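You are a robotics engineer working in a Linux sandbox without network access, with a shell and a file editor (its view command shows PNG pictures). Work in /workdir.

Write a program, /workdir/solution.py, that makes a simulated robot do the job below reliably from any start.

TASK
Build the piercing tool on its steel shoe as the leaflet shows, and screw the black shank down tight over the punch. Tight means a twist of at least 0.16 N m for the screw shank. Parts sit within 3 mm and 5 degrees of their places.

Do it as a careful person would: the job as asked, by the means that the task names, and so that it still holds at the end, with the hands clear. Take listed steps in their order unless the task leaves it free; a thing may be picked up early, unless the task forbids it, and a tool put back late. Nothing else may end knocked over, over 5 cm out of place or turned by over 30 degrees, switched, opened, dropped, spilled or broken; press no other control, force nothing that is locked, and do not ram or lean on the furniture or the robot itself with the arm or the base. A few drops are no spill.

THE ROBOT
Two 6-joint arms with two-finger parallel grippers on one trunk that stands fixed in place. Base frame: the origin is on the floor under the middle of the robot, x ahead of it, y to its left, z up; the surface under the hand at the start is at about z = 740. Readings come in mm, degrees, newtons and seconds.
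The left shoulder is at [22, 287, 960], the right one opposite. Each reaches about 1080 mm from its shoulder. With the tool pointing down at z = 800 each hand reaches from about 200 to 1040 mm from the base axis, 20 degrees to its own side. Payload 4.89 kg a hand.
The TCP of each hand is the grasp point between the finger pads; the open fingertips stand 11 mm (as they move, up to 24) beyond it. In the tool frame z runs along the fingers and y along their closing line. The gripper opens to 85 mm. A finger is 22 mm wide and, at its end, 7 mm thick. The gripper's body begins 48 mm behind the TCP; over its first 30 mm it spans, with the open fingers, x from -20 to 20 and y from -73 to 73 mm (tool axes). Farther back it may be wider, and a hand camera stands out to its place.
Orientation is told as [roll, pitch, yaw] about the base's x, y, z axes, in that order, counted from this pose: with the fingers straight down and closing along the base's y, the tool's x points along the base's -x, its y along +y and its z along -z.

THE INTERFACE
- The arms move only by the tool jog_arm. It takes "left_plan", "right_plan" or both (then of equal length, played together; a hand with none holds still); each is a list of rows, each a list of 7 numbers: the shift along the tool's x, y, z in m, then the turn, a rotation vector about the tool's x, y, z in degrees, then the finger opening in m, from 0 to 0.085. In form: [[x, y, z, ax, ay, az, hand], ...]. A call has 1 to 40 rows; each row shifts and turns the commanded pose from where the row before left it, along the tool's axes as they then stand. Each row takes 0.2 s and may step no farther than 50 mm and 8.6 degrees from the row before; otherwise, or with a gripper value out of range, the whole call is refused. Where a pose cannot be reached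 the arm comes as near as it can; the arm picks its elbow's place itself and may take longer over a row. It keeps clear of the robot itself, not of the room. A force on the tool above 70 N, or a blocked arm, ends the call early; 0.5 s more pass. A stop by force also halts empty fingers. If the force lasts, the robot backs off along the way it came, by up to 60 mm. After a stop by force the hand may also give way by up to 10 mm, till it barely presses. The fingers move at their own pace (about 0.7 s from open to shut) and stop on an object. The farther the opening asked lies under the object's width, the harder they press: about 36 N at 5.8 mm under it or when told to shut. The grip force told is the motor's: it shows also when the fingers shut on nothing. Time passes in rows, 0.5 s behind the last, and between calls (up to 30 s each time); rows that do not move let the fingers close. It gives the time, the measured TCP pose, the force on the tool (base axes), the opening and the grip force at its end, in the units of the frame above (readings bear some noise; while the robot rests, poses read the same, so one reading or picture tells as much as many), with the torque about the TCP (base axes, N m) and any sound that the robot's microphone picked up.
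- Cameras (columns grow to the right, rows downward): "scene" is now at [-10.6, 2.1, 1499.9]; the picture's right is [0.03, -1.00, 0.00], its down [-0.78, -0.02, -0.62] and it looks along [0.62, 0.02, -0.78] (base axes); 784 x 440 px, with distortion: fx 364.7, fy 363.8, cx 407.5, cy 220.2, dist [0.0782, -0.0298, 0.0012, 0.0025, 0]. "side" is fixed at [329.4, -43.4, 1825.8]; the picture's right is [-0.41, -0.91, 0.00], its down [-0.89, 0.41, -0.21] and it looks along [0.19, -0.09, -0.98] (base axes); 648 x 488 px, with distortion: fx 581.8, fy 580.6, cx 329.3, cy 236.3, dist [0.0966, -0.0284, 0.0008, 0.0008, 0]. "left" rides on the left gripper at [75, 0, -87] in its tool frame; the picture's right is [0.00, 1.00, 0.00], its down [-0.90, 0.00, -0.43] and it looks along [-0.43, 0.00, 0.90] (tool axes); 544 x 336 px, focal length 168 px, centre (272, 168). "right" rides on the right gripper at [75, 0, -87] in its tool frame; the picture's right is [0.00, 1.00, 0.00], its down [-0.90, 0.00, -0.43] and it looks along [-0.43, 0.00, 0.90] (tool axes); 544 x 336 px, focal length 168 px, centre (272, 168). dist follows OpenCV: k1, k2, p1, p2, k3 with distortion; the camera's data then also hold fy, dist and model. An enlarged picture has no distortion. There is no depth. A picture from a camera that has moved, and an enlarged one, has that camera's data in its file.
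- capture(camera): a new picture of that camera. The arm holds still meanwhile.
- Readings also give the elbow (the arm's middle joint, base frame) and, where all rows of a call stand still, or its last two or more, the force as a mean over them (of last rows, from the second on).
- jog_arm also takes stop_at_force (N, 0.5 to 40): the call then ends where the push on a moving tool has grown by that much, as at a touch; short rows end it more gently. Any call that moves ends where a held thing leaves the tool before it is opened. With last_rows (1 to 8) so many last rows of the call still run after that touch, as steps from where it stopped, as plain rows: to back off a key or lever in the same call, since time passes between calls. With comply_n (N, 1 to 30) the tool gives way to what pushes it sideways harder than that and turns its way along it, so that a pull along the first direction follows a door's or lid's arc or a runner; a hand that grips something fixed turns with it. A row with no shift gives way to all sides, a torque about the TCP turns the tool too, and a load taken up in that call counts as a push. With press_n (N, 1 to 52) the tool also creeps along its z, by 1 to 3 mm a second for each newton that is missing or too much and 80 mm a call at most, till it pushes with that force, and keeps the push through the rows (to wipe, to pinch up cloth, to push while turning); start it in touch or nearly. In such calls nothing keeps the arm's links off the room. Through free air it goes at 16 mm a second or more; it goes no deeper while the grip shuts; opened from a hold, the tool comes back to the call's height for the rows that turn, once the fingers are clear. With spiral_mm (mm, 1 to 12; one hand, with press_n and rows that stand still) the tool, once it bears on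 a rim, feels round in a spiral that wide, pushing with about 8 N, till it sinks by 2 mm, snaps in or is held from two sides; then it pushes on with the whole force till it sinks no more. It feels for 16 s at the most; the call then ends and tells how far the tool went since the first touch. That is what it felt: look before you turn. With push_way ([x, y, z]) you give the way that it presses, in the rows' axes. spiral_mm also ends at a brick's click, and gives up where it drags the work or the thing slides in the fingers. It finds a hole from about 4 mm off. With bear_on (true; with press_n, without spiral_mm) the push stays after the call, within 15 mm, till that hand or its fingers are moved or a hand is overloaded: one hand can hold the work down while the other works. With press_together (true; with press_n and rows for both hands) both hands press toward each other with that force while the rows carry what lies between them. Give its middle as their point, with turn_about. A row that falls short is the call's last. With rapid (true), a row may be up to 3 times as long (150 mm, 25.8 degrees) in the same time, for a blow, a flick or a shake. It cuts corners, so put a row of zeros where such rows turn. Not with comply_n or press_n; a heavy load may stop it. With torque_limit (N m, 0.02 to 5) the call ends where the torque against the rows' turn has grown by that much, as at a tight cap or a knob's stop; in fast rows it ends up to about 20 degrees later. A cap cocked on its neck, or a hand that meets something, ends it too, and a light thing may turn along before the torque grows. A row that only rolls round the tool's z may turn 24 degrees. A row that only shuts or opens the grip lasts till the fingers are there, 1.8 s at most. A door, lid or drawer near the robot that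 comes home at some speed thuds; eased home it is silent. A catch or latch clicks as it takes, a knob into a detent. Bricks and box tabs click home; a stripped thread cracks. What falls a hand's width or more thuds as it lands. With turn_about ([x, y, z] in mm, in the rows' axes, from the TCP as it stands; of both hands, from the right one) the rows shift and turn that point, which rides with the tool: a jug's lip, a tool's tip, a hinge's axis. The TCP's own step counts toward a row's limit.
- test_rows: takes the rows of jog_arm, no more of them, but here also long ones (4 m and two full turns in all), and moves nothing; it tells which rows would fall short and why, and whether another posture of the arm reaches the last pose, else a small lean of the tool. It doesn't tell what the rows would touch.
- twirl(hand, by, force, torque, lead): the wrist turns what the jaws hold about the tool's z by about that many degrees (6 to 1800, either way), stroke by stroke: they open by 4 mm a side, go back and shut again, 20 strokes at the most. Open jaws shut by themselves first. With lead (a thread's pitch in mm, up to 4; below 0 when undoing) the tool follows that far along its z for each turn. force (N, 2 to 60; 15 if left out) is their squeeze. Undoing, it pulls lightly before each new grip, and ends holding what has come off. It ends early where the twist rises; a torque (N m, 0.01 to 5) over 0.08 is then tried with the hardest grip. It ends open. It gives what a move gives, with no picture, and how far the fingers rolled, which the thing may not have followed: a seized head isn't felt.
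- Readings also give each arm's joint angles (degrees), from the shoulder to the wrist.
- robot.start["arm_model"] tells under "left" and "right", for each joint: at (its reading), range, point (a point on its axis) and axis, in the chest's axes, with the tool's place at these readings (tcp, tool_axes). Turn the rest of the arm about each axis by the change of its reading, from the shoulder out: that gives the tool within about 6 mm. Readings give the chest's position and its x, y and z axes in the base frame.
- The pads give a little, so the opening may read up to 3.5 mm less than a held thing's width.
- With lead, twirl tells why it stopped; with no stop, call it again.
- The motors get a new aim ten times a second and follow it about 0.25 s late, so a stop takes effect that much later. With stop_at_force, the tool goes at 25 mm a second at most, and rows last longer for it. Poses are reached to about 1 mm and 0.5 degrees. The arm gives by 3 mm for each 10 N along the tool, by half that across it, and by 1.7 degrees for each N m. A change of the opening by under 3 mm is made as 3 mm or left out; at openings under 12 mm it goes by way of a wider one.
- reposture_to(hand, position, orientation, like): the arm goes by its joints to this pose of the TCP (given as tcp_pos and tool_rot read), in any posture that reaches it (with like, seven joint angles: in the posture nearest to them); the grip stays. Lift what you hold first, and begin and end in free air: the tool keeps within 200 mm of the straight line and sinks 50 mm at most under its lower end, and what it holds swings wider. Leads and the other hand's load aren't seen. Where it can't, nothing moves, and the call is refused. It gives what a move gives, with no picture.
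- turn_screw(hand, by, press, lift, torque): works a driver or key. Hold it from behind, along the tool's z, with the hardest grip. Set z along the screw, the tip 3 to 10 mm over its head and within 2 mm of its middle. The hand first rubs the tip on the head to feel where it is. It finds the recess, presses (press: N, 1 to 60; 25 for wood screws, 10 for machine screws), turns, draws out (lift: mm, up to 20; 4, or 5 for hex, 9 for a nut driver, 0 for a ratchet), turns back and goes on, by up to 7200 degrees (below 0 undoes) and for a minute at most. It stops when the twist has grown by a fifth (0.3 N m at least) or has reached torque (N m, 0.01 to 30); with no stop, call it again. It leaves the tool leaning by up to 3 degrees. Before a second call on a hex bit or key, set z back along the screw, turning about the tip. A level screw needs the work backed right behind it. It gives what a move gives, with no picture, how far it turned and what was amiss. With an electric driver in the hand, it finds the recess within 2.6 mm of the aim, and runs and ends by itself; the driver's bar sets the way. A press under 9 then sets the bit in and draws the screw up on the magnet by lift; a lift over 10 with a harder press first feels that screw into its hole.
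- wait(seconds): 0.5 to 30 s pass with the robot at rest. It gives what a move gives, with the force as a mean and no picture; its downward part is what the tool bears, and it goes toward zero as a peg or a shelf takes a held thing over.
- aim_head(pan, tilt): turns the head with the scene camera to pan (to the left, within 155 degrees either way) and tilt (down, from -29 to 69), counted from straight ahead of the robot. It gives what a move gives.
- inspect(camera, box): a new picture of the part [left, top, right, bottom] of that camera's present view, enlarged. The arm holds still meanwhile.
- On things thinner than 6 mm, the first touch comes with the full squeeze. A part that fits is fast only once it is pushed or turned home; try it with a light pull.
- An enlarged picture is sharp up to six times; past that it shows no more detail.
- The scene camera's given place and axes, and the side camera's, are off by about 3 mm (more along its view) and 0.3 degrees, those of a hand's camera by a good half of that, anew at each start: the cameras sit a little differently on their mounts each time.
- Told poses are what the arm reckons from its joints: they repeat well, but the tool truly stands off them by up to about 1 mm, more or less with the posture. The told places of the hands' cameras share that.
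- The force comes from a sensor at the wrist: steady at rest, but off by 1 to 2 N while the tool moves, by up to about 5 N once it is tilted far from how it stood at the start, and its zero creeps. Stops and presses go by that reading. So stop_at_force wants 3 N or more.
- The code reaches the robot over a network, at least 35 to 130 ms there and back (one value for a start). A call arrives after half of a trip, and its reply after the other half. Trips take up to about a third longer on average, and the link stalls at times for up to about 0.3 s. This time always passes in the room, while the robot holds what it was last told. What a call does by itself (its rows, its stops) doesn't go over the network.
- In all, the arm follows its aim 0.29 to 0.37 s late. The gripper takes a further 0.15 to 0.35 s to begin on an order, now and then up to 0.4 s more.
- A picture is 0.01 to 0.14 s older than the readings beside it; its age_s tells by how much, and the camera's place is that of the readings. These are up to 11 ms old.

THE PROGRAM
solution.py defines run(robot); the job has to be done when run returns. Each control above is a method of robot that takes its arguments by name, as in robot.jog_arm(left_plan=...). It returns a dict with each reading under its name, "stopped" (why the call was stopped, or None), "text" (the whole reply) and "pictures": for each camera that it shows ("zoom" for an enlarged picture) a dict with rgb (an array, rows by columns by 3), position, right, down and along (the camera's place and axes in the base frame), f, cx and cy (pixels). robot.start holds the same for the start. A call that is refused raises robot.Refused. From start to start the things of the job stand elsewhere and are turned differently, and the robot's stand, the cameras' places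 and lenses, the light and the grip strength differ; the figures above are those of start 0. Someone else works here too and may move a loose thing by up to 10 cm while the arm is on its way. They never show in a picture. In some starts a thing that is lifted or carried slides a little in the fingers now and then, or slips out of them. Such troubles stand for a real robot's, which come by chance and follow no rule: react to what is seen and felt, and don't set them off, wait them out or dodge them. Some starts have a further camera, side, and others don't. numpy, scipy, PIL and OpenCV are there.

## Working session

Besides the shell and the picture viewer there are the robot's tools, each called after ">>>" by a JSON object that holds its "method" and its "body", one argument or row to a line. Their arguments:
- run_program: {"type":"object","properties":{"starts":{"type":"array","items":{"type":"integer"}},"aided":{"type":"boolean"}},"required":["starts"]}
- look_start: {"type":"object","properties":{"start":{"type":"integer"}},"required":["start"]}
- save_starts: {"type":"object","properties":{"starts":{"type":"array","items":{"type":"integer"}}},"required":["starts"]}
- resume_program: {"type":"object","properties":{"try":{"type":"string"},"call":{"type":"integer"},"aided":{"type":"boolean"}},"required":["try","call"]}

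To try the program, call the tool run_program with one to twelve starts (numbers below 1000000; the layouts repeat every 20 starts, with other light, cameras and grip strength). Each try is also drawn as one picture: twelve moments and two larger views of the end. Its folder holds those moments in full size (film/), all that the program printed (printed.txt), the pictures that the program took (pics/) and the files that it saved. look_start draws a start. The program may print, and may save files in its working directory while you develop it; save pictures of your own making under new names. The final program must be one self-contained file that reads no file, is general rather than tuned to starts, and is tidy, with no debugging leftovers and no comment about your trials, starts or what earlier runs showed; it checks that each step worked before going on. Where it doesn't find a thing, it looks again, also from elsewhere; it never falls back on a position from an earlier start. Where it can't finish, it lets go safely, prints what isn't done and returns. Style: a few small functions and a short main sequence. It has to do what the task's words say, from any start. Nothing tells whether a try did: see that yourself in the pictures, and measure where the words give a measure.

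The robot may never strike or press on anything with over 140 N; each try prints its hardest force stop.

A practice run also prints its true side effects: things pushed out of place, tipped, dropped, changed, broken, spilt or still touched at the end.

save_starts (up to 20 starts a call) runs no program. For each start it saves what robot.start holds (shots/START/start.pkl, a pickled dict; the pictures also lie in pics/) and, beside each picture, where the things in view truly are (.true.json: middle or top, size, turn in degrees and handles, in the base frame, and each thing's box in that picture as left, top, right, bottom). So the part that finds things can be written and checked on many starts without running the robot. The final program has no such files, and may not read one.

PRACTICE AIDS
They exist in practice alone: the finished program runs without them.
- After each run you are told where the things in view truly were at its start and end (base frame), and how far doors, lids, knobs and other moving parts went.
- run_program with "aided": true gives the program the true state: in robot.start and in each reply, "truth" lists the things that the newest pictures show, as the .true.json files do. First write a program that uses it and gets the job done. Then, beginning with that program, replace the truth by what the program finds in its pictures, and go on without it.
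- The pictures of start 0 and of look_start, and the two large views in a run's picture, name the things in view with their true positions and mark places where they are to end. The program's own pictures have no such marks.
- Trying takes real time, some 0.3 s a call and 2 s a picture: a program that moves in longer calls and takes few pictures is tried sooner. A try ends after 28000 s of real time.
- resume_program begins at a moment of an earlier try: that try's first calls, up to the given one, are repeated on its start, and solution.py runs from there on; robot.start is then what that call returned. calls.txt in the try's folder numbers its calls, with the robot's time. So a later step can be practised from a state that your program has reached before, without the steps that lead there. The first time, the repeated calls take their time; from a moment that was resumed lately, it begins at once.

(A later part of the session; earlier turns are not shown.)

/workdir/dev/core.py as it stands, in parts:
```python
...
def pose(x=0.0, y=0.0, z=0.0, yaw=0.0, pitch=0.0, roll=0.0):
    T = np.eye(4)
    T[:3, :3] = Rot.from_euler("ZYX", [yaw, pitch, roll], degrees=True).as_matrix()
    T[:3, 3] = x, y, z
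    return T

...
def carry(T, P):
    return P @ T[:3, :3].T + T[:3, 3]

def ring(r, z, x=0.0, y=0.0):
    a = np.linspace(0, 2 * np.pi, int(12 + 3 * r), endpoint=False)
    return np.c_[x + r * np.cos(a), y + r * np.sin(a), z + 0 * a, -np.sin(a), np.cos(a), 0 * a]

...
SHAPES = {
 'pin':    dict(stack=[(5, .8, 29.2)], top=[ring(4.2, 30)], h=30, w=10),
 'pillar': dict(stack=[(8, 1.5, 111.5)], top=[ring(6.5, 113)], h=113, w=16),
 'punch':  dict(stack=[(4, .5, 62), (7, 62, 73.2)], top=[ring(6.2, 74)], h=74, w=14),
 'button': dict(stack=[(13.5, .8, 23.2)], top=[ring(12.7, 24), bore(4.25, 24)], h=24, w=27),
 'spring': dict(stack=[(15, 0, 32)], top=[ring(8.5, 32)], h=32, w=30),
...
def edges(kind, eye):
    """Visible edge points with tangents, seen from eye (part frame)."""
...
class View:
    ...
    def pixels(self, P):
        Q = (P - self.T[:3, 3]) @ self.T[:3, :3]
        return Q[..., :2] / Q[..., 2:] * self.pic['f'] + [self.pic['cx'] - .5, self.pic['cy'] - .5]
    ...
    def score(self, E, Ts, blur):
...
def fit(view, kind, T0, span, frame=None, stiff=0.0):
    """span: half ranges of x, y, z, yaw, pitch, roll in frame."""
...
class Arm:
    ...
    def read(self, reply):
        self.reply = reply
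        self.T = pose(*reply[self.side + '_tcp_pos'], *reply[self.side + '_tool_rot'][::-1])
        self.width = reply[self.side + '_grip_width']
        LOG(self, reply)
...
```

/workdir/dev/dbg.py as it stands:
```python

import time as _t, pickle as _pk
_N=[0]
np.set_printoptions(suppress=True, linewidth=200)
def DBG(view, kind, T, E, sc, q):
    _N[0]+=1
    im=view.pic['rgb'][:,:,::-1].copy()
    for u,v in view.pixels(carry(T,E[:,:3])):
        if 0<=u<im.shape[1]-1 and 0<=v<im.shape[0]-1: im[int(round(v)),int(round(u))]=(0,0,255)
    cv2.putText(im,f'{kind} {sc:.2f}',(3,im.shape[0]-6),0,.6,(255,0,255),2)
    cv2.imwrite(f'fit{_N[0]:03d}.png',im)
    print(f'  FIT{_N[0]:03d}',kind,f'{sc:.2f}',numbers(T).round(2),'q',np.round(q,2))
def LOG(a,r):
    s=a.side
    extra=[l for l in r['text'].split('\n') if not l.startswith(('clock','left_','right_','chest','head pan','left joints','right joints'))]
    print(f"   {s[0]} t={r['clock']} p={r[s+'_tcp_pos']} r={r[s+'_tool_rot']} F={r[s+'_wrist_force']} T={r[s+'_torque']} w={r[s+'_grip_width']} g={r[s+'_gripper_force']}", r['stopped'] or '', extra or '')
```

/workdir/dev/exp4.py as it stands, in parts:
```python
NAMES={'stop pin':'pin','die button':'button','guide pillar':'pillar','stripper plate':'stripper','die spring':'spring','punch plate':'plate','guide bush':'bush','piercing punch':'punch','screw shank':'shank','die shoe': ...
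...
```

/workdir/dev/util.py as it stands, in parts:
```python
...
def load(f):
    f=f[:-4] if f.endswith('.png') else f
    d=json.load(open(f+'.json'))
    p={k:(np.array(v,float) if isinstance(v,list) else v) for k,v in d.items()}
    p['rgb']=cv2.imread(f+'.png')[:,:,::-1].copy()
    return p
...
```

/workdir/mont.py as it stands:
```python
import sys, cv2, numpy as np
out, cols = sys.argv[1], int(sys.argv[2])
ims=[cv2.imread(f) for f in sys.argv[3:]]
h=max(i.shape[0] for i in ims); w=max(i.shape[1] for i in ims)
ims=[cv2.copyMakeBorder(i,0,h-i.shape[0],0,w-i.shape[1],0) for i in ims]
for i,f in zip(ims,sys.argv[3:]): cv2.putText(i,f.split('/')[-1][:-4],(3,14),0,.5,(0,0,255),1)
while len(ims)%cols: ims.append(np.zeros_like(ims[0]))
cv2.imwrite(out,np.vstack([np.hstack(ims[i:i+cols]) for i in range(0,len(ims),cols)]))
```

```bash
cd /workdir; for s in 1 2 6 7 14 15; do echo "#### $s"; grep -E "TROUBLE|CAL" runs/010_start$s/printed.txt | cut -c1-170; done; echo; grep -E "TROUBLE|=====|left |placed|inhand|pick err|stopped in|left the|sound|thud" runs/010_start7/printed.txt | cut -c1-330 | head -60
```

```text
#### 1
CAL right [ 1.35 -0.   -2.15  0.04  0.11 -0.13 -0.1   1.44  0.11] [ 585.2  -124.98  740.     -0.04    0.      0.  ] -4.852205504432071
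CAL left [-0.3  -0.26 -0.97  0.13  0.35 -0.07 -0.22  0.23  0.05] [ 584.88 -124.29  740.     -0.15    0.      0.  ] -4.976076016565457
TROUBLE not there pillar 0.6529269315981622
TROUBLE not there pillar 0.7340387341189999
#### 2
CAL right [-1.12 -0.06 -0.86 -0.06 -0.19 -0.49  0.51 -1.39  0.12] [584.88 -24.88 740.    -0.08   0.     0.  ] -5.118593300170719
CAL left [-0.52 -0.24  4.75  0.14  0.1  -0.45  0.92 -0.24 -0.36] [586.25 -25.13 740.    -0.11   0.     0.  ] -4.8726640758656705
TROUBLE blocked pin 12.199801672203648
TROUBLE blocked button 9.400692361776123
TROUBLE not there plate 0.2508431654313965
TROUBLE blocked bush 13.600822203622329
#### 6
CAL right [ 0.03 -0.75 -0.88  0.09  0.45 -0.34 -0.43  0.68  0.01] [685.12  74.94 740.     0.02   0.     0.  ] -4.931166613964367
CAL left [-0.19  0.12 -4.05  0.14  0.34 -0.3   0.23 -0.23 -0.  ] [685.57  76.59 740.     0.2    0.     0.  ] -5.015347804803665
TROUBLE slid spring
TROUBLE lost on way shank
TROUBLE not there shank 0.19144409283713731
TROUBLE not there shank 0.19333541106359642
TROUBLE not there shank 0.22200425071448748
TROUBLE not there shank 0.1731539046732358
TROUBLE not there shank 0.17625573541372547
#### 7
CAL right [ 0.63  1.12 -6.48 -0.01 -0.07 -0.56  1.96 -0.35 -0.09] [635.83 -75.19 740.     0.02   0.     0.  ] -4.849740701529621
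CAL left [-0.83  0.02 -0.02  0.09  0.18 -0.4   0.47 -0.52 -0.03] [634.47 -75.21 740.     0.03   0.     0.  ] -5.209803621742069
TROUBLE lost on way pin
TROUBLE tipped {'name': 'stop pin', 'centre': [731.0, 35.0, 745.0], 'size': [10.0, 10.0, 30.0], 'yaw': -171.0, 'tilt': 90, 'foot_top_z': [738.0, 752.0]}
TROUBLE none pin
TROUBLE tipped {'name': 'stop pin', 'centre': [731.0, 35.0, 745.0], 'size': [10.0, 10.0, 30.0], 'yaw': -171.0, 'tilt': 90, 'foot_top_z': [738.0, 752.0]}
TROUBLE lost on way button
TROUBLE tipped {'name': 'die button', 'centre': [722.0, 117.0, 754.0], 'size': [27.0, 27.0, 24.0], 'yaw': -98.0, 'tilt': 90, 'foot_top_z': [737.0, 771.0]}
TROUBLE tipped {'name': 'stop pin', 'centre': [731.0, 35.0, 745.0], 'size': [10.0, 10.0, 30.0], 'yaw': -171.0, 'tilt': 90, 'foot_top_z': [738.0, 752.0]}
TROUBLE none button
TROUBLE tipped {'name': 'die button', 'centre': [722.0, 117.0, 754.0], 'size': [27.0, 27.0, 24.0], 'yaw': -98.0, 'tilt': 90, 'foot_top_z': [737.0, 771.0]}
TROUBLE tipped {'name': 'stop pin', 'centre': [731.0, 35.0, 745.0], 'size': [10.0, 10.0, 30.0], 'yaw': -171.0, 'tilt': 90, 'foot_top_z': [738.0, 752.0]}
TROUBLE bump stripper
TROUBLE tipped {'name': 'die button', 'centre': [723.0, 120.0, 754.0], 'size': [27.0, 27.0, 24.0], 'yaw': -98.0, 'tilt': 90, 'foot_top_z': [739.0, 769.0]}
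TROUBLE tipped {'name': 'stop pin', 'centre': [731.0, 35.0, 745.0], 'size': [10.0, 10.0, 30.0], 'yaw': -171.0, 'tilt': 90, 'foot_top_z': [738.0, 752.0]}
TROUBLE bump stripper
TROUBLE tipped {'name': 'die button', 'centre': [723.0, 120.0, 754.0], 'size': [27.0, 27.0, 24.0], 'yaw': -98.0, 'tilt': 90, 'foot_top_z': [739.0, 769.0]}
TROUBLE tipped {'name': 'stop pin', 'centre': [731.0, 35.0, 745.0], 'size': [10.0, 10.0, 30.0], 'yaw': -171.0, 'tilt': 90, 'foot_top_z': [738.0, 752.0]}
TROUBLE bump stripper
TROUBLE tipped {'name': 'die button', 'centre': [723.0, 120.0, 754.0], 'size': [27.0, 27.0, 24.0], 'yaw': -98.0, 'tilt': 90, 'foot_top_z': [739.0, 769.0]}
TROUBLE tipped {'name': 'stop pin', 'centre': [731.0, 35.0, 745.0], 'size': [10.0, 10.0, 30.0], 'yaw': -171.0, 'tilt': 90, 'foot_top_z': [738.0, 752.0]}
TROUBLE bump stripper
TROUBLE tipped {'name': 'die button', 'centre': [723.0, 120.0, 754.0], 'size': [27.0, 27.0, 24.0], 'yaw': -97.0, 'tilt': 90, 'foot_top_z': [739.0, 769.0]}
TROUBLE tipped {'name': 'stop pin', 'centre': [731.0, 35.0, 745.0], 'size': [10.0, 10.0, 30.0], 'yaw': -171.0, 'tilt': 90, 'foot_top_z': [738.0, 752.0]}
TROUBLE bump stripper
TROUBLE tipped {'name': 'die button', 'centre': [723.0, 120.0, 754.0], 'size': [27.0, 27.0, 24.0], 'yaw': -98.0, 'tilt': 90, 'foot_top_z': [739.0, 769.0]}
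TROUBLE tipped {'name': 'stop pin', 'centre': [731.0, 35.0, 745.0], 'size': [10.0, 10.0, 30.0], 'yaw': -171.0, 'tilt': 90, 'foot_top_z': [738.0, 752.0]}
TROUBLE bump stripper
TROUBLE tipped {'name': 'die button', 'centre': [722.0, 120.0, 754.0], 'size': [27.0, 27.0, 24.0], 'yaw': -97.0, 'tilt': 90, 'foot_top_z': [739.0, 769.0]}
TROUBLE tipped {'name': 'stop pin', 'centre': [731.0, 35.0, 745.0], 'size': [10.0, 10.0, 30.0], 'yaw': -171.0, 'tilt': 90, 'foot_top_z': [738.0, 752.0]}
TROUBLE slid plate
TROUBLE tipped {'name': 'die button', 'centre': [722.0, 120.0, 754.0], 'size': [27.0, 27.0, 24.0], 'yaw': -97.0, 'tilt': 90, 'foot_top_z': [739.0, 769.0]}
TROUBLE tipped {'name': 'stop pin', 'centre': [731.0, 35.0, 745.0], 'size': [10.0, 10.0, 30.0], 'yaw': -171.0, 'tilt': 90, 'foot_top_z': [738.0, 752.0]}
#### 14
CAL right [ 0.09  0.13  0.4   0.01  0.02 -0.64  0.88  0.19  0.16] [ 635.38 -125.43  740.     -0.      0.      0.  ] -5.1972708542705455
CAL left [-0.29  0.05 -1.57  0.09  0.3  -0.43  0.43  0.08  0.01] [ 633.97 -124.81  740.     -0.06    0.      0.  ] -4.923902626821644
TROUBLE blocked pillar 17.800342037006544
TROUBLE lost on way bush
TROUBLE slid bush
TROUBLE lost on way shank
TROUBLE not there shank 0.3142220411477787
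TROUBLE not there shank 0.4019436416602524
TROUBLE not there shank 0.3729697552722637
TROUBLE not there shank 0.3711108916035011
TROUBLE not there shank 0.4068762522591756
#### 15
CAL right [ 0.29  0.72 -4.49  0.07  0.13 -0.44  1.   -0.14  0.19] [584.94  25.32 740.     0.03   0.     0.  ] -4.848820991884297
CAL left [ 1.51 -0.26 -3.35  0.13  0.34 -0.12 -0.41  1.49  0.02] [584.14  25.14 740.     0.     0.     0.  ] -5.029555345854946

CAL left [-0.83  0.02 -0.02  0.09  0.18 -0.4   0.47 -0.52 -0.03] [634.47 -75.21 740.     0.03   0.     0.  ] -5.209803621742069
===== pin left t 58.8
  pick err [(array([-0.4, -0.3,  0. ]), 0, -94.0)]
   l t=75.2 p=[713.2, -20.9, 837.5] r=[0.1, 0.4, 23.5] F=[-0.4, -0.1, -0.5] T=[0.0, -0.05, 0.0] w=0.0 g=21.7 stopped in row 10 (left hand): the held thing left the tool; the commanded pose is now the measured one ['stopped in row 10 (left hand): the held thing left the tool; the commanded pose is now the measured one']
TROUBLE lost on way pin
TROUBLE tipped {'name': 'stop pin', 'centre': [731.0, 35.0, 745.0], 'size': [10.0, 10.0, 30.0], 'yaw': -171.0, 'tilt': 90, 'foot_top_z': [738.0, 752.0]}
TROUBLE none pin
TROUBLE tipped {'name': 'stop pin', 'centre': [731.0, 35.0, 745.0], 'size': [10.0, 10.0, 30.0], 'yaw': -171.0, 'tilt': 90, 'foot_top_z': [738.0, 752.0]}
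===== button left t 89.6
  pick err [(array([-0.2,  0.7,  0. ]), 0, 138.0)]
   l t=102.7 p=[666.5, 65.6, 860.0] r=[0.0, 0.3, 0.0] F=[0.3, -0.1, -0.1] T=[0.01, 0.04, 0.0] w=0.0 g=19.5 stopped in row 11 (left hand): the held thing left the tool; the commanded pose is now the measured one ['heard: thud', 'stopped in row 11 (left hand): the held thing left the tool; the commanded pose is now the measured on
TROUBLE lost on way button
TROUBLE tipped {'name': 'die button', 'centre': [722.0, 117.0, 754.0], 'size': [27.0, 27.0, 24.0], 'yaw': -98.0, 'tilt': 90, 'foot_top_z': [737.0, 771.0]}
TROUBLE tipped {'name': 'stop pin', 'centre': [731.0, 35.0, 745.0], 'size': [10.0, 10.0, 30.0], 'yaw': -171.0, 'tilt': 90, 'foot_top_z': [738.0, 752.0]}
TROUBLE none button
TROUBLE tipped {'name': 'die button', 'centre': [722.0, 117.0, 754.0], 'size': [27.0, 27.0, 24.0], 'yaw': -98.0, 'tilt': 90, 'foot_top_z': [737.0, 771.0]}
TROUBLE tipped {'name': 'stop pin', 'centre': [731.0, 35.0, 745.0], 'size': [10.0, 10.0, 30.0], 'yaw': -171.0, 'tilt': 90, 'foot_top_z': [738.0, 752.0]}
===== pillar left t 116.5
  pick err [(array([31.1, 27.5, -0.6]), 0, -94.0), (array([-0.6, -0.2, -0.5]), 0, -94.0)]
  inhand pillar s0=1.47 sc=1.63 [-0.7  0.   0.1 -0.   0.  -0. ] truth-pred [(array([-0.8,  0. ,  0.2]), 0, -140.0)]
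   l t=141.8 p=[635.0, -130.1, 857.1] r=[-0.1, 0.6, 0.3] F=[0.0, 0.2, 1.2] T=[0.01, 0.04, 0.01] w=16.1 g=30.1 stopped in row 15 (left hand): the force on the tool changed by as much as was asked; the commanded pose now lies on the row's line, as far along as the tool got ["stopped in row 15 (left hand): the force on the tool cha
  left 0.1
  placed [(array([ 0.5,  0.2, -0.5]), 0, -139.0)]
===== pillar left t 144.9
  pick err [(array([-0.1,  0.4, -0.5]), 0, -94.0)]
  inhand pillar s0=1.44 sc=1.62 [ 0.3 -0.2 -0.2  0.   0.2  0. ] truth-pred [(array([ 0.6, -0. , -0.2]), 0, -98.0), (array([   1.2, -109.8,  -46.6]), 0, -139.0)]
   l t=165.1 p=[634.0, -20.5, 856.5] r=[0.3, 0.2, 0.3] F=[-0.5, -0.1, 0.2] T=[0.04, -0.07, 0.0] w=16.1 g=30.2 stopped in row 15 (left hand): the force on the tool changed by as much as was asked; the commanded pose now lies on the row's line, as far along as the tool got ["stopped in row 15 (left hand): the force on the tool cha
  left 0.2
  placed [(array([ 0.6,  0.2, -0.5]), 0, -97.0), (array([  -0. , -109.8,    0.3]), 0, -139.0)]
===== stripper left t 168.1
  pick err [(array([-0.3, -0.3, -0. ]), 0, 82.0)]
   l t=176.2 p=[678.5, 132.1, 781.3] r=[-0.5, 0.0, 81.6] F=[-1.4, 0.8, 3.2] T=[-0.09, -0.12, 0.0] w=52.4 g=0.2 stopped in row 3 (left hand): the force on the tool changed by as much as was asked; the commanded pose now lies on the row's line, as far along as the tool got ["stopped in row 3 (left hand): the force on the tool chan
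TROUBLE bump stripper
TROUBLE tipped {'name': 'die button', 'centre': [723.0, 120.0, 754.0], 'size': [27.0, 27.0, 24.0], 'yaw': -98.0, 'tilt': 90, 'foot_top_z': [739.0, 769.0]}
TROUBLE tipped {'name': 'stop pin', 'centre': [731.0, 35.0, 745.0], 'size': [10.0, 10.0, 30.0], 'yaw': -171.0, 'tilt': 90, 'foot_top_z': [738.0, 752.0]}
===== stripper left t 190.1
  pick err [(array([-0.5, -0.2,  0. ]), 0, 82.0)]
   l t=199.0 p=[677.8, 132.2, 781.4] r=[-0.8, 0.1, 81.6] F=[-1.2, 1.0, 2.7] T=[-0.1, -0.07, 0.0] w=52.0 g=0.1 stopped in row 3 (left hand): the force on the tool changed by as much as was asked; the commanded pose now lies on the row's line, as far along as the tool got ["stopped in row 3 (left hand): the force on the tool chang
TROUBLE bump stripper
TROUBLE tipped {'name': 'die button', 'centre': [723.0, 120.0, 754.0], 'size': [27.0, 27.0, 24.0], 'yaw': -98.0, 'tilt': 90, 'foot_top_z': [739.0, 769.0]}
TROUBLE tipped {'name': 'stop pin', 'centre': [731.0, 35.0, 745.0], 'size': [10.0, 10.0, 30.0], 'yaw': -171.0, 'tilt': 90, 'foot_top_z': [738.0, 752.0]}
===== stripper left t 213.3
  pick err [(array([-0.5, -0.1, -0. ]), 0, 82.0)]
   l t=222.2 p=[678.7, 132.7, 781.2] r=[-0.9, 0.3, 81.8] F=[-1.2, 0.7, 4.2] T=[-0.13, -0.11, 0.0] w=52.4 g=0.2 stopped in row 3 (left hand): the force on the tool changed by as much as was asked; the commanded pose now lies on the row's line, as far along as the tool got ["stopped in row 3 (left hand): the force on the tool chan
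TROUBLE bump stripper
TROUBLE tipped {'name': 'die button', 'centre': [723.0, 120.0, 754.0], 'size': [27.0, 27.0, 24.0], 'yaw': -98.0, 'tilt': 90, 'foot_top_z': [739.0, 769.0]}
TROUBLE tipped {'name': 'stop pin', 'centre': [731.0, 35.0, 745.0], 'size': [10.0, 10.0, 30.0], 'yaw': -171.0, 'tilt': 90, 'foot_top_z': [738.0, 752.0]}
===== stripper left t 236.3
  pick err [(array([-0.5, -0.2, -0. ]), 0, 82.0)]
   l t=245.1 p=[678.6, 132.6, 781.3] r=[-0.6, 0.3, 82.2] F=[-2.0, 0.9, 2.9] T=[-0.08, -0.13, 0.0] w=52.4 g=0.1 stopped in row 3 (left hand): the force on the tool changed by as much as was asked; the commanded pose now lies on the row's line, as far along as the tool got ["stopped in row 3 (left hand): the force on the tool chan
TROUBLE bump stripper
TROUBLE tipped {'name': 'die button', 'centre': [723.0, 120.0, 754.0], 'size': [27.0, 27.0, 24.0], 'yaw': -97.0, 'tilt': 90, 'foot_top_z': [739.0, 769.0]}
TROUBLE tipped {'name': 'stop pin', 'centre': [731.0, 35.0, 745.0], 'size': [10.0, 10.0, 30.0], 'yaw': -171.0, 'tilt': 90, 'foot_top_z': [738.0, 752.0]}
===== stripper left t 259.3
  pick err [(array([-0.5, -0.1, -0. ]), 0, 82.0)]
   l t=267.9 p=[678.3, 132.4, 781.3] r=[-0.8, 0.3, 81.8] F=[-1.6, 0.9, 3.3] T=[-0.12, -0.07, -0.02] w=52.4 g=0.1 stopped in row 3 (left hand): the force on the tool changed by as much as was asked; the commanded pose now lies on the row's line, as far along as the tool got ["stopped in row 3 (left hand): the force on the tool ch
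TROUBLE bump stripper
TROUBLE tipped {'name': 'die button', 'centre': [723.0, 120.0, 754.0], 'size': [27.0, 27.0, 24.0], 'yaw': -98.0, 'tilt': 90, 'foot_top_z': [739.0, 769.0]}
TROUBLE tipped {'name': 'stop pin', 'centre': [731.0, 35.0, 745.0], 'size': [10.0, 10.0, 30.0], 'yaw': -171.0, 'tilt': 90, 'foot_top_z': [738.0, 752.0]}
===== stripper left t 282.0
```

```bash
cd /workdir && cat > lg.sh <<'E'
#!/bin/bash
# lg.sh run pattern before after
grep -E -B${3:-3} -A${4:-3} "$2" runs/$1/printed.txt | sed -E 's/stopped in row ([0-9]+) \((left|right) hand\): /STOP\1 /; s/the force on the tool changed.*/force/; s/the held thing left.*/LEFT/; s/ T=\[[^]]*\]//' | cut -c1-190
E
chmod +x lg.sh; ./lg.sh 010_start6 "TROUBLE (slid|lost)" 5 4; echo ======; ./lg.sh 010_start14 "TROUBLE (slid|lost|blocked)" 5 4; echo =====;  ./lg.sh 010_start7 "TROUBLE (slid)" 3 5
```

```text
   l t=194.1 p=[780.5, 68.7, 807.7] r=[0.0, 0.4, -90.0] F=[-0.6, -0.8, 0.3] w=29.9 g=21.9  
  yaw 0 clear 13.0 dist 742
   l t=198.9 p=[685.7, 21.7, 920.9] r=[0.0, 0.2, 0.0] F=[-0.2, -0.7, 0.4] w=29.9 g=21.8  
  FIT025 spring 1.50 [687.29  22.09 881.62   0.    -0.7    0.  ] q [ 0.99  0.39 -1.48 -0.5 ]
  inhand spring s0=1.10 sc=1.50 [ 1.2  0.4 -1.5  0.  -0.5  0. ] truth-pred [(array([-0. , -0.7, -2.1]), 0, -163.0)]
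TROUBLE slid spring
   l t=200.7 p=[684.5, 21.7, 902.6] r=[0.0, 1.0, -0.1] F=[-1.1, -0.9, 0.9] w=29.9 g=22.0  
   l t=209.2 p=[683.4, 20.9, 828.4] r=[0.0, 1.0, -0.1] F=[-0.5, -1.0, 4.7] w=29.9 g=21.4  
  left -1.9
   l t=211.0 p=[683.4, 20.9, 828.4] r=[0.0, 1.1, -0.1] F=[-0.6, -0.5, 1.5] w=42.2 g=0.0  
--
   l t=365.4 p=[695.8, -90.3, 807.3] r=[-0.3, 0.0, 26.2] F=[0.3, -0.1, 0.8] w=49.6 g=0.0  
   l t=368.0 p=[695.3, -91.0, 771.4] r=[-0.3, -0.1, 26.2] F=[0.2, -0.3, 1.3] w=49.6 g=0.0  
   l t=370.0 p=[695.1, -90.9, 771.3] r=[-0.1, 0.2, 26.2] F=[-0.4, -0.1, 1.0] w=36.0 g=21.9  
   l t=371.7 p=[695.3, -91.1, 801.3] r=[-0.1, 0.2, 26.2] F=[0.5, -0.5, -1.9] w=36.0 g=21.5  
   l t=373.1 p=[684.9, -80.4, 899.2] r=[0.0, 0.1, 29.3] F=[-0.2, -0.6, 0.5] w=0.0 g=15.7 STOP4 LEFT
TROUBLE lost on way shank
   l t=374.3 p=[684.3, -80.4, 919.6] r=[0.1, 0.2, 29.3] F=[0.1, -0.5, -0.2] w=0.0 g=15.1  
   l t=376.0 p=[684.3, -80.4, 919.5] r=[0.1, 0.2, 29.3] F=[-0.2, -1.1, -0.2] w=60.5 g=0.0  
   l t=382.4 p=[448.4, 849.8, 1079.1] r=[-0.4, -0.2, 30.0] F=[0.0, 0.0, 0.5] w=60.5 g=0.0  
   r t=386.0 p=[499.6, -450.2, 1060.7] r=[0.1, 0.0, -0.1] F=[-0.4, -0.1, -0.6] w=42.5 g=0.1  
======
   l t=166.7 p=[635.0, -69.6, 881.0] r=[-0.2, -0.2, -0.2] F=[0.0, -0.3, -1.6] w=16.1 g=37.8  
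   l t=167.8 p=[635.0, -69.5, 881.1] r=[-0.2, -0.3, -0.2] F=[0.2, 0.0, -1.6] w=16.1 g=38.0  
   l t=168.9 p=[633.9, -69.6, 881.8] r=[-0.2, -0.3, -0.2] F=[-0.2, -0.4, -2.0] w=16.1 g=37.9  
   l t=170.9 p=[633.7, -69.1, 874.0] r=[-0.2, -0.5, -0.2] F=[0.0, -0.5, -2.6] w=16.1 g=38.1 STOP7 force
  left 17.8
TROUBLE blocked pillar 17.800342037006544
   l t=189.4 p=[632.8, -72.7, 855.5] r=[0.8, -0.7, 1.0] F=[6.5, 7.3, 5.9] w=15.6 g=37.3  ['the left tool went since the first touch: [-1.2, -3.0, -0.8]']
  left -0.7
   l t=191.3 p=[633.1, -72.5, 855.6] r=[1.1, -0.5, 1.0] F=[0.2, 0.1, -0.5] w=28.1 g=0.1  
   l t=193.0 p=[629.7, -74.4, 894.9] r=[0.1, 0.0, 1.0] F=[-0.1, 0.2, -0.3] w=28.1 g=0.0  
--
   r t=344.9 p=[492.7, -427.2, 778.8] r=[0.2, 0.2, -0.1] F=[-1.5, -0.1, -0.5] w=44.9 g=0.1  
   r t=346.9 p=[492.6, -427.1, 779.0] r=[0.2, 0.2, -0.1] F=[-1.3, -0.4, -0.3] w=30.0 g=37.6  
   r t=348.6 p=[492.5, -427.0, 808.6] r=[0.2, 0.2, -0.1] F=[-1.6, -1.1, -1.2] w=30.0 g=38.1  
  yaw 0 clear 12.4 dist 623
   r t=350.2 p=[552.8, -321.8, 869.8] r=[-0.3, 0.2, 0.4] F=[-0.2, -0.7, -0.8] w=0.0 g=27.6 STOP5 LEFT
TROUBLE lost on way bush
   r t=351.3 p=[552.8, -321.4, 889.9] r=[-0.2, 0.2, 0.4] F=[-1.0, -1.1, -1.0] w=0.0 g=26.8  
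   r t=353.0 p=[552.8, -321.4, 889.9] r=[-0.2, 0.3, 0.4] F=[-0.9, -1.1, -1.2] w=60.0 g=0.1  
   r t=357.3 p=[449.1, -850.0, 1080.0] r=[-0.1, -0.2, -29.8] F=[-1.3, -1.0, -0.6] w=60.0 g=0.0  
   r t=360.9 p=[502.1, -450.1, 1061.0] r=[0.1, 0.1, -0.4] F=[-0.5, -1.1, -0.4] w=60.0 g=0.0  
--
   r t=370.6 p=[523.7, -379.2, 808.2] r=[0.2, 0.0, -0.3] F=[-0.7, -1.6, -1.4] w=30.0 g=37.7  
  yaw 0 clear 12.4 dist 623
   r t=373.3 p=[635.2, -180.0, 921.1] r=[0.0, -0.1, 0.2] F=[-0.6, -0.9, -1.4] w=30.0 g=37.5  
  FIT035 bush 1.39 [ 635.07 -180.2   880.69    0.2     0.05   -0.  ] q [ 0.24 -0.2  -2.11  0.15]
  inhand bush s0=0.47 sc=1.39 [ 0.2 -0.2 -2.1  0.   0.2  0. ] truth-pred [(array([ 0.1,  0. , -2.3]), 0, 145.0)]
TROUBLE slid bush
   r t=375.2 p=[635.1, -180.3, 904.0] r=[0.0, -0.1, 0.2] F=[-1.2, -0.8, -0.6] w=30.0 g=37.7  
   r t=380.5 p=[636.1, -180.6, 864.3] r=[0.0, -0.2, 0.2] F=[-1.0, -2.3, 4.5] w=30.0 g=38.1  
  left -0.1
   r t=382.3 p=[636.1, -180.5, 864.5] r=[0.0, -0.1, 0.2] F=[0.1, -1.3, -0.5] w=42.0 g=0.0  
--
   r t=436.5 p=[779.4, -389.7, 807.2] r=[-0.2, 0.0, -37.2] F=[-0.5, -0.7, -0.7] w=50.4 g=0.0  
   r t=439.1 p=[779.3, -389.5, 771.6] r=[0.0, -0.2, -37.6] F=[-0.5, -0.6, -0.7] w=50.4 g=0.0  
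   r t=440.6 p=[779.3, -389.5, 771.6] r=[0.0, -0.2, -37.6] F=[-0.5, -0.7, -0.5] w=36.0 g=37.9  
   r t=442.3 p=[779.2, -389.7, 801.1] r=[0.0, -0.2, -37.6] F=[-0.4, -0.7, -3.3] w=36.0 g=37.7  
   r t=444.1 p=[669.4, -300.1, 899.0] r=[0.2, -0.2, -56.0] F=[-0.8, -1.0, -0.5] w=0.0 g=27.6 STOP6 LEFT
TROUBLE lost on way shank
   r t=445.3 p=[669.7, -299.8, 919.0] r=[0.1, -0.1, -56.0] F=[-0.3, -1.0, -0.4] w=0.0 g=27.1  
   r t=447.0 p=[669.7, -299.8, 919.0] r=[0.1, -0.1, -56.0] F=[-0.5, -1.2, -0.4] w=59.5 g=0.1  
   r t=452.1 p=[449.3, -849.8, 1079.4] r=[0.1, -0.3, -29.8] F=[-0.6, -0.7, -0.5] w=59.5 g=0.2  
   r t=455.7 p=[501.3, -449.5, 1060.2] r=[0.0, 0.2, -0.4] F=[-0.7, -0.3, -0.4] w=59.5 g=0.0  
=====
   r t=376.4 p=[635.7, -75.5, 908.2] r=[-0.2, -0.3, -90.1] F=[1.0, -0.7, -2.4] w=43.9 g=30.1  
  FIT030 plate 1.12 [636.27 -73.83 880.78 -90.1    0.25  -0.2 ] q [-1.5   0.66 -3.01  0.25]
  inhand plate s0=0.38 sc=1.12 [-1.5  0.7 -3.   0.   0.2 -0. ] truth-pred [(array([-0.4,  0.4, -3.8]), 0, -90.0)]
TROUBLE slid plate
   r t=378.2 p=[635.0, -76.6, 889.8] r=[0.3, -0.4, -89.6] F=[1.0, 0.1, -1.6] w=43.9 g=29.9  
   r t=383.6 p=[635.5, -76.7, 848.0] r=[0.3, -0.4, -89.6] F=[0.5, -0.3, -1.1] w=43.9 g=30.2  
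  left -2.4
   r t=384.9 p=[635.5, -76.7, 848.1] r=[0.3, -0.4, -89.6] F=[-0.3, 0.0, 0.6] w=56.9 g=0.0  
   r t=386.5 p=[635.5, -77.0, 877.6] r=[0.3, -0.4, -89.6] F=[0.9, 0.3, -0.4] w=56.9 g=0.2  
```

```bash
cd /workdir && ./lg.sh 010_start2 "TROUBLE (blocked)" 6 5; ./lg.sh 010_start1 "TROUBLE" 3 0;  ./lg.sh 010_start2 "TROUBLE not" 1 0
```

```text
   l t=74.4 p=[617.6, -51.6, 832.7] r=[0.1, -0.2, 0.0] F=[0.2, 0.5, -0.1] w=9.9 g=20.1  
  FIT010 pin 1.11 [619.53 -51.58 786.15   0.     1.26   0.1 ] q [ 2.99 -0.06 -3.18  1.26]
  inhand pin s0=0.62 sc=1.11 [ 2.4 -0.1 -3.2 -0.   1.3  0. ] truth-pred [(array([-0.2,  0.5, -0.3]), 1, -162.0)]
   l t=75.9 p=[617.6, -51.4, 813.6] r=[0.1, -0.2, 0.0] F=[-0.5, 0.4, -0.4] w=9.9 g=20.0  
   l t=77.9 p=[617.8, -51.3, 806.6] r=[0.1, -0.2, 0.0] F=[-0.7, 0.1, -1.0] w=9.9 g=19.6 STOP7 force
  left 12.2
TROUBLE blocked pin 12.199801672203648
   l t=88.4 p=[616.8, -49.6, 791.6] r=[-0.9, -0.8, -0.1] F=[-0.7, 0.2, 0.4] w=9.9 g=19.9 STOP5 it sank and bears again, or is held from two sides; the commanded pose is now the measured one 
  left -2.8
   l t=89.7 p=[616.8, -49.7, 791.6] r=[-0.9, -0.8, -0.1] F=[-0.5, 0.2, 0.0] w=22.1 g=0.0  
   l t=91.1 p=[617.0, -49.7, 820.7] r=[-0.9, -0.8, -0.1] F=[0.3, 0.0, -0.9] w=22.1 g=0.0  
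  FIT011 pin 1.13 [617.19 -50.74 751.01   0.     0.     0.  ] q [-0.02  0.45  0.01]
--
   r t=114.7 p=[584.7, -24.5, 827.5] r=[0.0, -0.3, 0.1] F=[-0.5, -0.4, -1.3] w=27.1 g=20.1  
  FIT013 button 1.56 [584.2  -24.64 791.05   0.1   -0.32   0.  ] q [-0.38 -0.14  1.05 -0.32]
  inhand button s0=1.19 sc=1.56 [-0.3 -0.1  1.1  0.  -0.3  0. ] truth-pred [(array([ 0.5,  0.5, -0. ]), 0, 15.0)]
   r t=116.5 p=[585.1, -25.4, 807.1] r=[-0.1, -0.3, 0.1] F=[-0.4, -0.4, -1.0] w=27.1 g=19.8  
   r t=118.2 p=[585.2, -24.8, 801.9] r=[-0.1, -0.3, 0.1] F=[-0.1, -0.6, -1.2] w=27.1 g=19.4 STOP6 force
  left 9.4
TROUBLE blocked button 9.400692361776123
   r t=131.1 p=[584.9, -24.7, 789.1] r=[-0.1, -0.2, 1.3] F=[-0.2, -0.5, 1.8] w=27.1 g=19.8 STOP5 it sank and bears again, or is held from two sides; the commanded pose is now the measured on
  left -3.4
   r t=132.3 p=[584.9, -24.7, 789.1] r=[-0.1, -0.1, 1.3] F=[-0.1, -0.5, 0.7] w=38.9 g=0.1  
   r t=133.8 p=[584.7, -24.9, 817.1] r=[-0.1, -0.1, 1.3] F=[0.1, -1.0, -0.2] w=38.9 g=0.1  
  FIT014 button 1.50 [583.35 -24.79 756.58   0.     0.     0.  ] q [-1.53  0.09  1.58]
--
  FIT035 bush 1.38 [583.56 -80.62 881.91   0.5   -0.26  -0.1 ] q [-0.73 -0.05 -1.49 -0.26]
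  inhand bush s0=0.42 sc=1.38 [-0.6 -0.  -1.5  0.  -0.3 -0. ] truth-pred [(array([-0.2, -0.4, -1.9]), 0, -53.0)]
   r t=343.0 p=[584.3, -79.5, 902.1] r=[-0.1, -0.2, 0.0] F=[-0.4, -0.6, 0.1] w=30.0 g=20.0  
   r t=344.1 p=[585.3, -79.7, 901.3] r=[-0.1, -0.2, 0.0] F=[-0.6, -0.5, -0.2] w=30.0 g=19.9  
   r t=347.7 p=[585.8, -79.8, 876.2] r=[-0.1, -0.2, 0.0] F=[-0.5, -0.3, 1.9] w=30.0 g=19.7 STOP16 force
  left 13.6
TROUBLE blocked bush 13.600822203622329
   r t=351.5 p=[584.5, -80.2, 861.2] r=[-0.1, -0.4, 0.0] F=[-0.6, -0.5, 2.3] w=30.0 g=20.2 STOP5 it sank and bears again, or is held from two sides; the commanded pose is now the measured on
  left -1.4
   r t=352.7 p=[584.5, -80.2, 861.2] r=[-0.1, -0.4, 0.0] F=[-0.6, -0.6, 1.1] w=42.2 g=0.1  
   r t=354.2 p=[584.3, -80.2, 887.1] r=[-0.1, -0.4, 0.0] F=[-0.2, -0.7, 0.4] w=42.2 g=0.0  
  FIT036 bush 1.18 [583.52 -79.   824.94   0.     0.     0.  ] q [-1.28  0.88  0.94]
   l t=140.3 p=[699.4, 142.5, 909.2] r=[0.1, 0.0, 0.1] F=[-0.3, 0.7, -0.3] w=30.8 g=0.1  
  FIT018 pillar 0.65 [704.35 143.81 746.   -84.     0.     0.  ] q [4.35 0.81]
  pick err [(array([-4.4, -0.8, -0.5]), 0, -84.0)]
TROUBLE not there pillar 0.6529269315981622
--
   l t=155.8 p=[701.5, 143.1, 910.5] r=[-0.1, 0.0, 0.0] F=[0.4, 0.5, 0.1] w=30.0 g=0.1  
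  FIT019 pillar 0.73 [702.89 143.93 746.   -84.     0.     0.  ] q [2.89 0.93]
  pick err [(array([-2.9, -0.9, -0.5]), 0, -84.0)]
TROUBLE not there pillar 0.7340387341189999
  pick err [(array([16.4, 43.3,  0.1]), 0, -173.0)]
TROUBLE not there plate 0.2508431654313965
```

```bash
cd /workdir && ls runs/010_start7/*.pkl | grep survey; python3 - <<'E'
import pickle,cv2,numpy as np
d=pickle.load(open('runs/010_start7/survey5.pkl','rb'))
ims=[p['rgb'][:,:,::-1] for p in d['pics']]
print([i.shape for i in ims],[round(p['f']) for p in d['pics']])
cv2.imwrite('/tmp/m.png',np.vstack([np.hstack([ims[3],ims[2]]),np.hstack([ims[1],ims[0]])]))
E
python3 mont.py /tmp/m2.png 3 runs/010_start1/fit018.png runs/010_start1/fit019.png runs/010_start14/fit048.png runs/010_start2/fit010.png runs/010_start2/fit049.png runs/010_start7/fit030.png
```

```text
runs/010_start7/survey1.pkl
runs/010_start7/survey10.pkl
runs/010_start7/survey11.pkl
runs/010_start7/survey12.pkl
runs/010_start7/survey2.pkl
runs/010_start7/survey3.pkl
runs/010_start7/survey4.pkl
runs/010_start7/survey5.pkl
runs/010_start7/survey6.pkl
runs/010_start7/survey7.pkl
runs/010_start7/survey8.pkl
runs/010_start7/survey9.pkl
[(443, 784, 3), (443, 784, 3), (443, 784, 3), (443, 784, 3)] [872, 820, 1085, 1016]
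```

View /tmp/m.png

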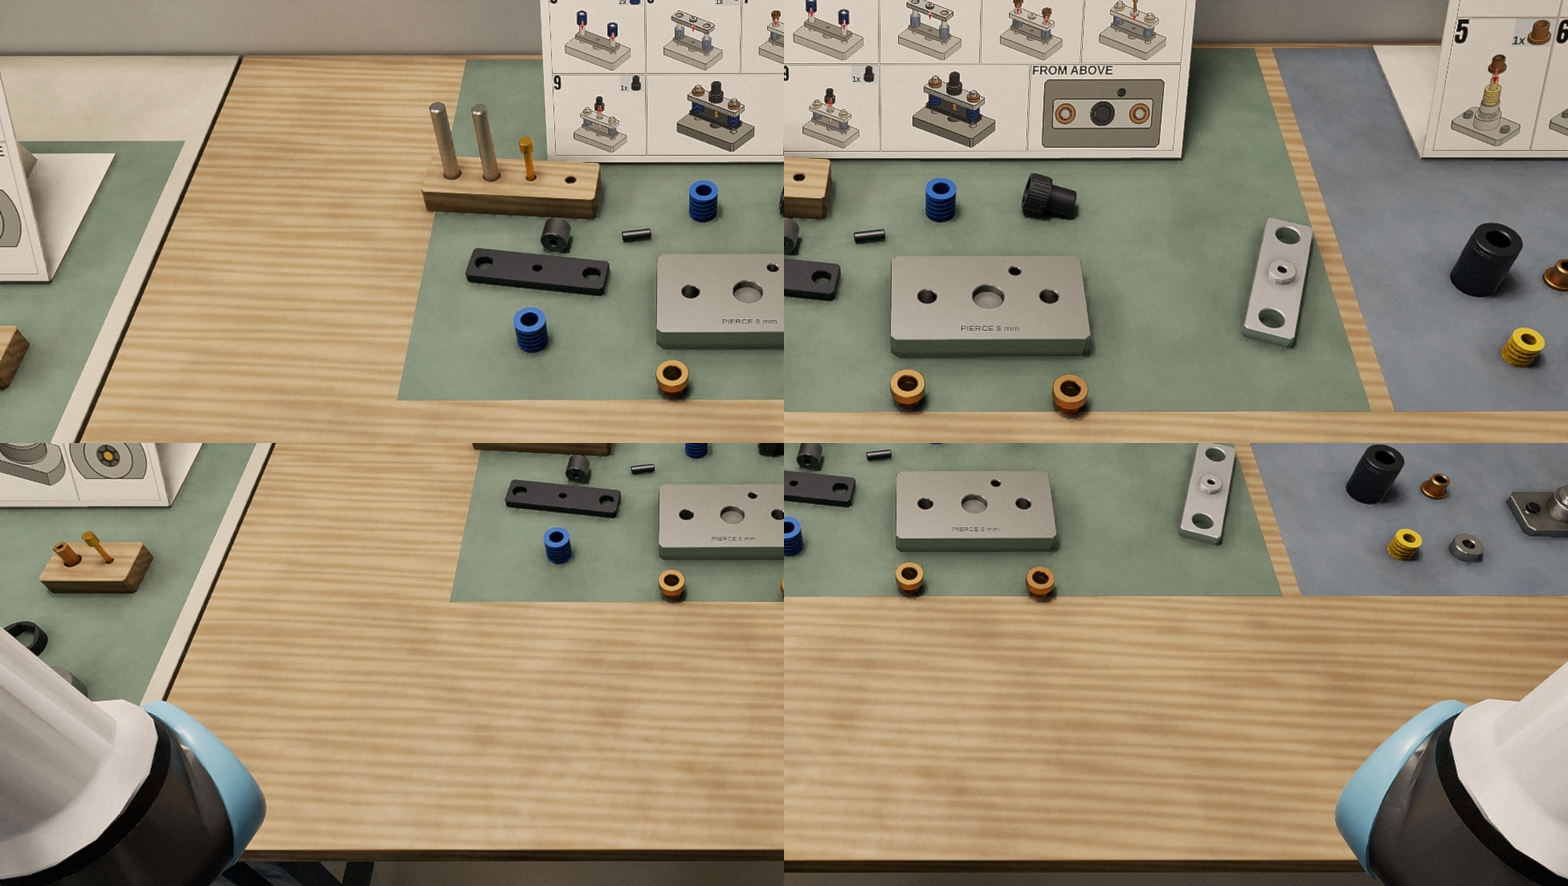

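View /tmp/m2.png

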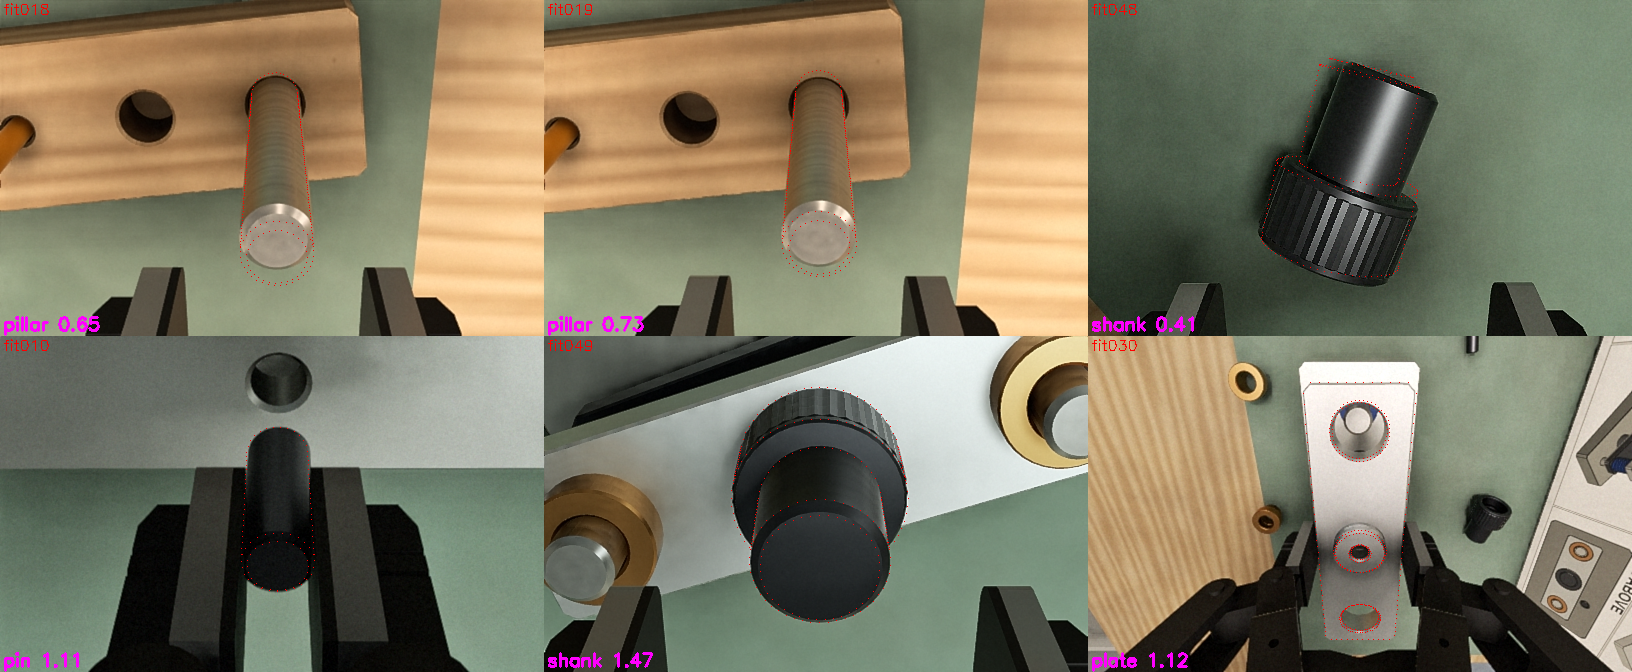

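```bash
cd /workdir && cat > dev/col1.py <<'E'
import sys,glob,pickle
exec(open('dev/core.py').read()); exec(open('dev/dbg.py').read()); exec(open('dev/exp4.py').read())
def samples(k,T,v):
    s=SHAPES[k]; rng=np.random.default_rng(0)
    if s['stack']:
        r={'pin':3,'pillar':5,'punch':5,'button':9,'spring':11.5,'bush':12,'shank':7}[k]
        P=ring(r,s['h'])[:,:3]
    elif k in('shoe','block'): P=np.array([[x,y,s['h']] for x in(-20,20) for y in (-20,0,20)]) if k=='shoe' else np.array([[x,y,s['h']] for x in(-60,0,60) for y in (-18,18)])
    else: P=np.array([[x,y,s['h']] for x in(-35,-25,25,35) for y in (-10,0,10)])
    if T[2,2]<.5: P=np.array([[0,y,z] for z in(5,15,30,40) for y in (-5,0,5)])
    uv=v.pixels(carry(T,P)).round().astype(int); h,w=v.pic['rgb'].shape[:2]
    if uv.min()<0 or uv[:,0].max()>=w or uv[:,1].max()>=h: return None
    return np.median(v.pic['rgb'][uv[:,1],uv[:,0]],0)
DBG=lambda *a:None
res={}
for f in sorted(glob.glob('runs/010_*/look*_pick_*.pkl')):
    d=pickle.load(open(f,'rb')); d['pic']['rgb']=cv2.imdecode(d['pic']['rgb'],1); v=View(d['pic'],d['fix'])
    if v.score(edges(d['kind'],(inv(d['T'])@v.T)[:3,3]),d['T'],4.)<.3: continue
    res.setdefault(d['kind'],[]).append(samples(d['kind'],d['T'],v))
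for k,c in res.items(): print('hand',k,' '.join('%d,%d,%d'%tuple(x) for x in c[:9] if x is not None))
res={}
for f in sorted(glob.glob('runs/0[01][09]_*/survey1.pkl')):
    d=pickle.load(open(f,'rb')); seen=set()
    for t in d['truth']:
        k=NAMES.get(t['name'])
        if not k or k in seen or k=='shank': continue
        T=pose(*t['centre'][:2],t['foot_top_z'][0],t['yaw']+(90 if k=='shoe' else 0))
        for p in d['pics'][::-1]:
            v=View(p)
            if samples(k,T,v) is None: continue
            T,sc=fit(v,k,T,(8,8,0,0,0,0)); c=samples(k,T,v)
            if c is not None: res.setdefault(k,[]).append((*c,sc)); seen.add(k); break
    print(f,[np.median(p['rgb'].reshape(-1,3),0) for p in d['pics'][:1]],np.percentile(d['pics'][2]['rgb'].reshape(-1,3),97,axis=0))
for k,c in res.items(): print('scene',k,' '.join('%d,%d,%d(%.1f)'%x for x in c))
E
python3 dev/col1.py
```

```text
hand pin 44,42,40 38,39,38 61,63,62 27,29,31 32,32,32
hand button 93,88,82 79,79,77 104,107,105 62,66,65 76,77,75 80,76,77
hand pillar 147,135,119 162,149,133 156,144,127 176,162,145 149,144,134 146,143,130 123,122,110 151,150,136 141,145,138
hand stripper 74,76,79 68,71,71 54,56,57 51,57,57 103,103,106 68,65,68 66,63,65 78,75,77 74,69,72
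hand spring 30,57,113 29,55,110 38,62,111 25,47,93 47,83,157 43,84,160 26,57,116 26,52,105 36,71,142
hand plate 204,205,201 218,220,214 161,162,158 201,209,205 191,184,173 205,199,190
hand bush 160,115,62 128,88,45 154,108,56 151,106,55 165,114,57 145,102,54 157,111,60 227,203,131 146,108,57
hand punch 149,111,25 161,122,28 166,124,27 141,109,24 182,143,37 149,102,21
hand shank 77,78,81 19,20,21 52,54,56 102,101,102 72,74,76 32,33,32 59,62,64 54,58,60 15,18,17
runs/009_start3/survey1.pkl [array([157., 143., 124.])] [209. 213. 208.]
runs/009_start5/survey1.pkl [array([212., 191., 160.])] [255. 255. 253.]
runs/010_start1/survey1.pkl [array([164., 150., 126.])] [223. 221. 213.]
runs/010_start14/survey1.pkl [array([170., 149., 118.])] [213. 211. 200.]
runs/010_start15/survey1.pkl [array([167., 147., 121.])] [219. 216. 204.]
runs/010_start2/survey1.pkl [array([165., 147., 118.])] [222. 216. 202.]
runs/010_start6/survey1.pkl [array([188., 163., 127.])] [232. 228. 217.]
runs/010_start7/survey1.pkl [array([173., 144., 114.])] [214. 202. 188.]
scene button 82,87,90(1.6) 144,147,150(1.5) 96,99,100(1.5) 96,98,95(1.6) 160,162,161(1.4) 77,78,73(1.4) 105,102,96(1.5) 79,75,72(1.6)
scene pin 58,61,62(1.0) 67,63,68(1.0) 56,55,55(1.0) 68,70,67(1.0) 63,60,57(0.9) 65,65,61(1.0) 75,70,63(0.9) 63,55,49(0.9)
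scene stripper 80,85,91(1.6) 131,133,142(1.7) 140,144,150(1.7) 103,105,107(1.7) 71,73,74(1.7) 110,113,113(1.8) 144,140,140(1.7) 69,65,64(1.6)
scene pillar 109,115,107(0.8) 170,163,152(0.9) 143,144,136(0.7) 117,117,104(0.8) 134,135,120(0.6) 108,107,93(1.0) 129,123,107(1.0) 109,99,86(0.9)
scene spring 90,136,206(1.7) 100,164,251(1.8) 74,126,207(1.9) 59,111,191(2.0) 62,114,190(2.0) 77,126,198(1.9) 78,133,210(1.8) 80,123,187(1.8)
scene bush 220,195,136(1.5) 214,159,92(1.4) 160,113,61(1.5) 169,124,66(1.4) 159,114,61(1.4) 188,142,78(1.4) 215,172,100(1.4) 206,162,95(1.6)
scene plate 180,188,187(1.7) 252,251,251(1.6) 232,234,234(1.8) 176,178,172(1.6) 196,195,187(1.2) 168,168,158(1.5) 207,204,198(1.6) 176,167,158(1.6)
scene punch 154,124,38(0.9) 185,146,57(0.9) 158,122,37(0.9) 171,134,43(0.9) 175,139,42(0.8) 171,131,40(0.9) 189,148,49(0.9) 152,113,38(0.9)
```

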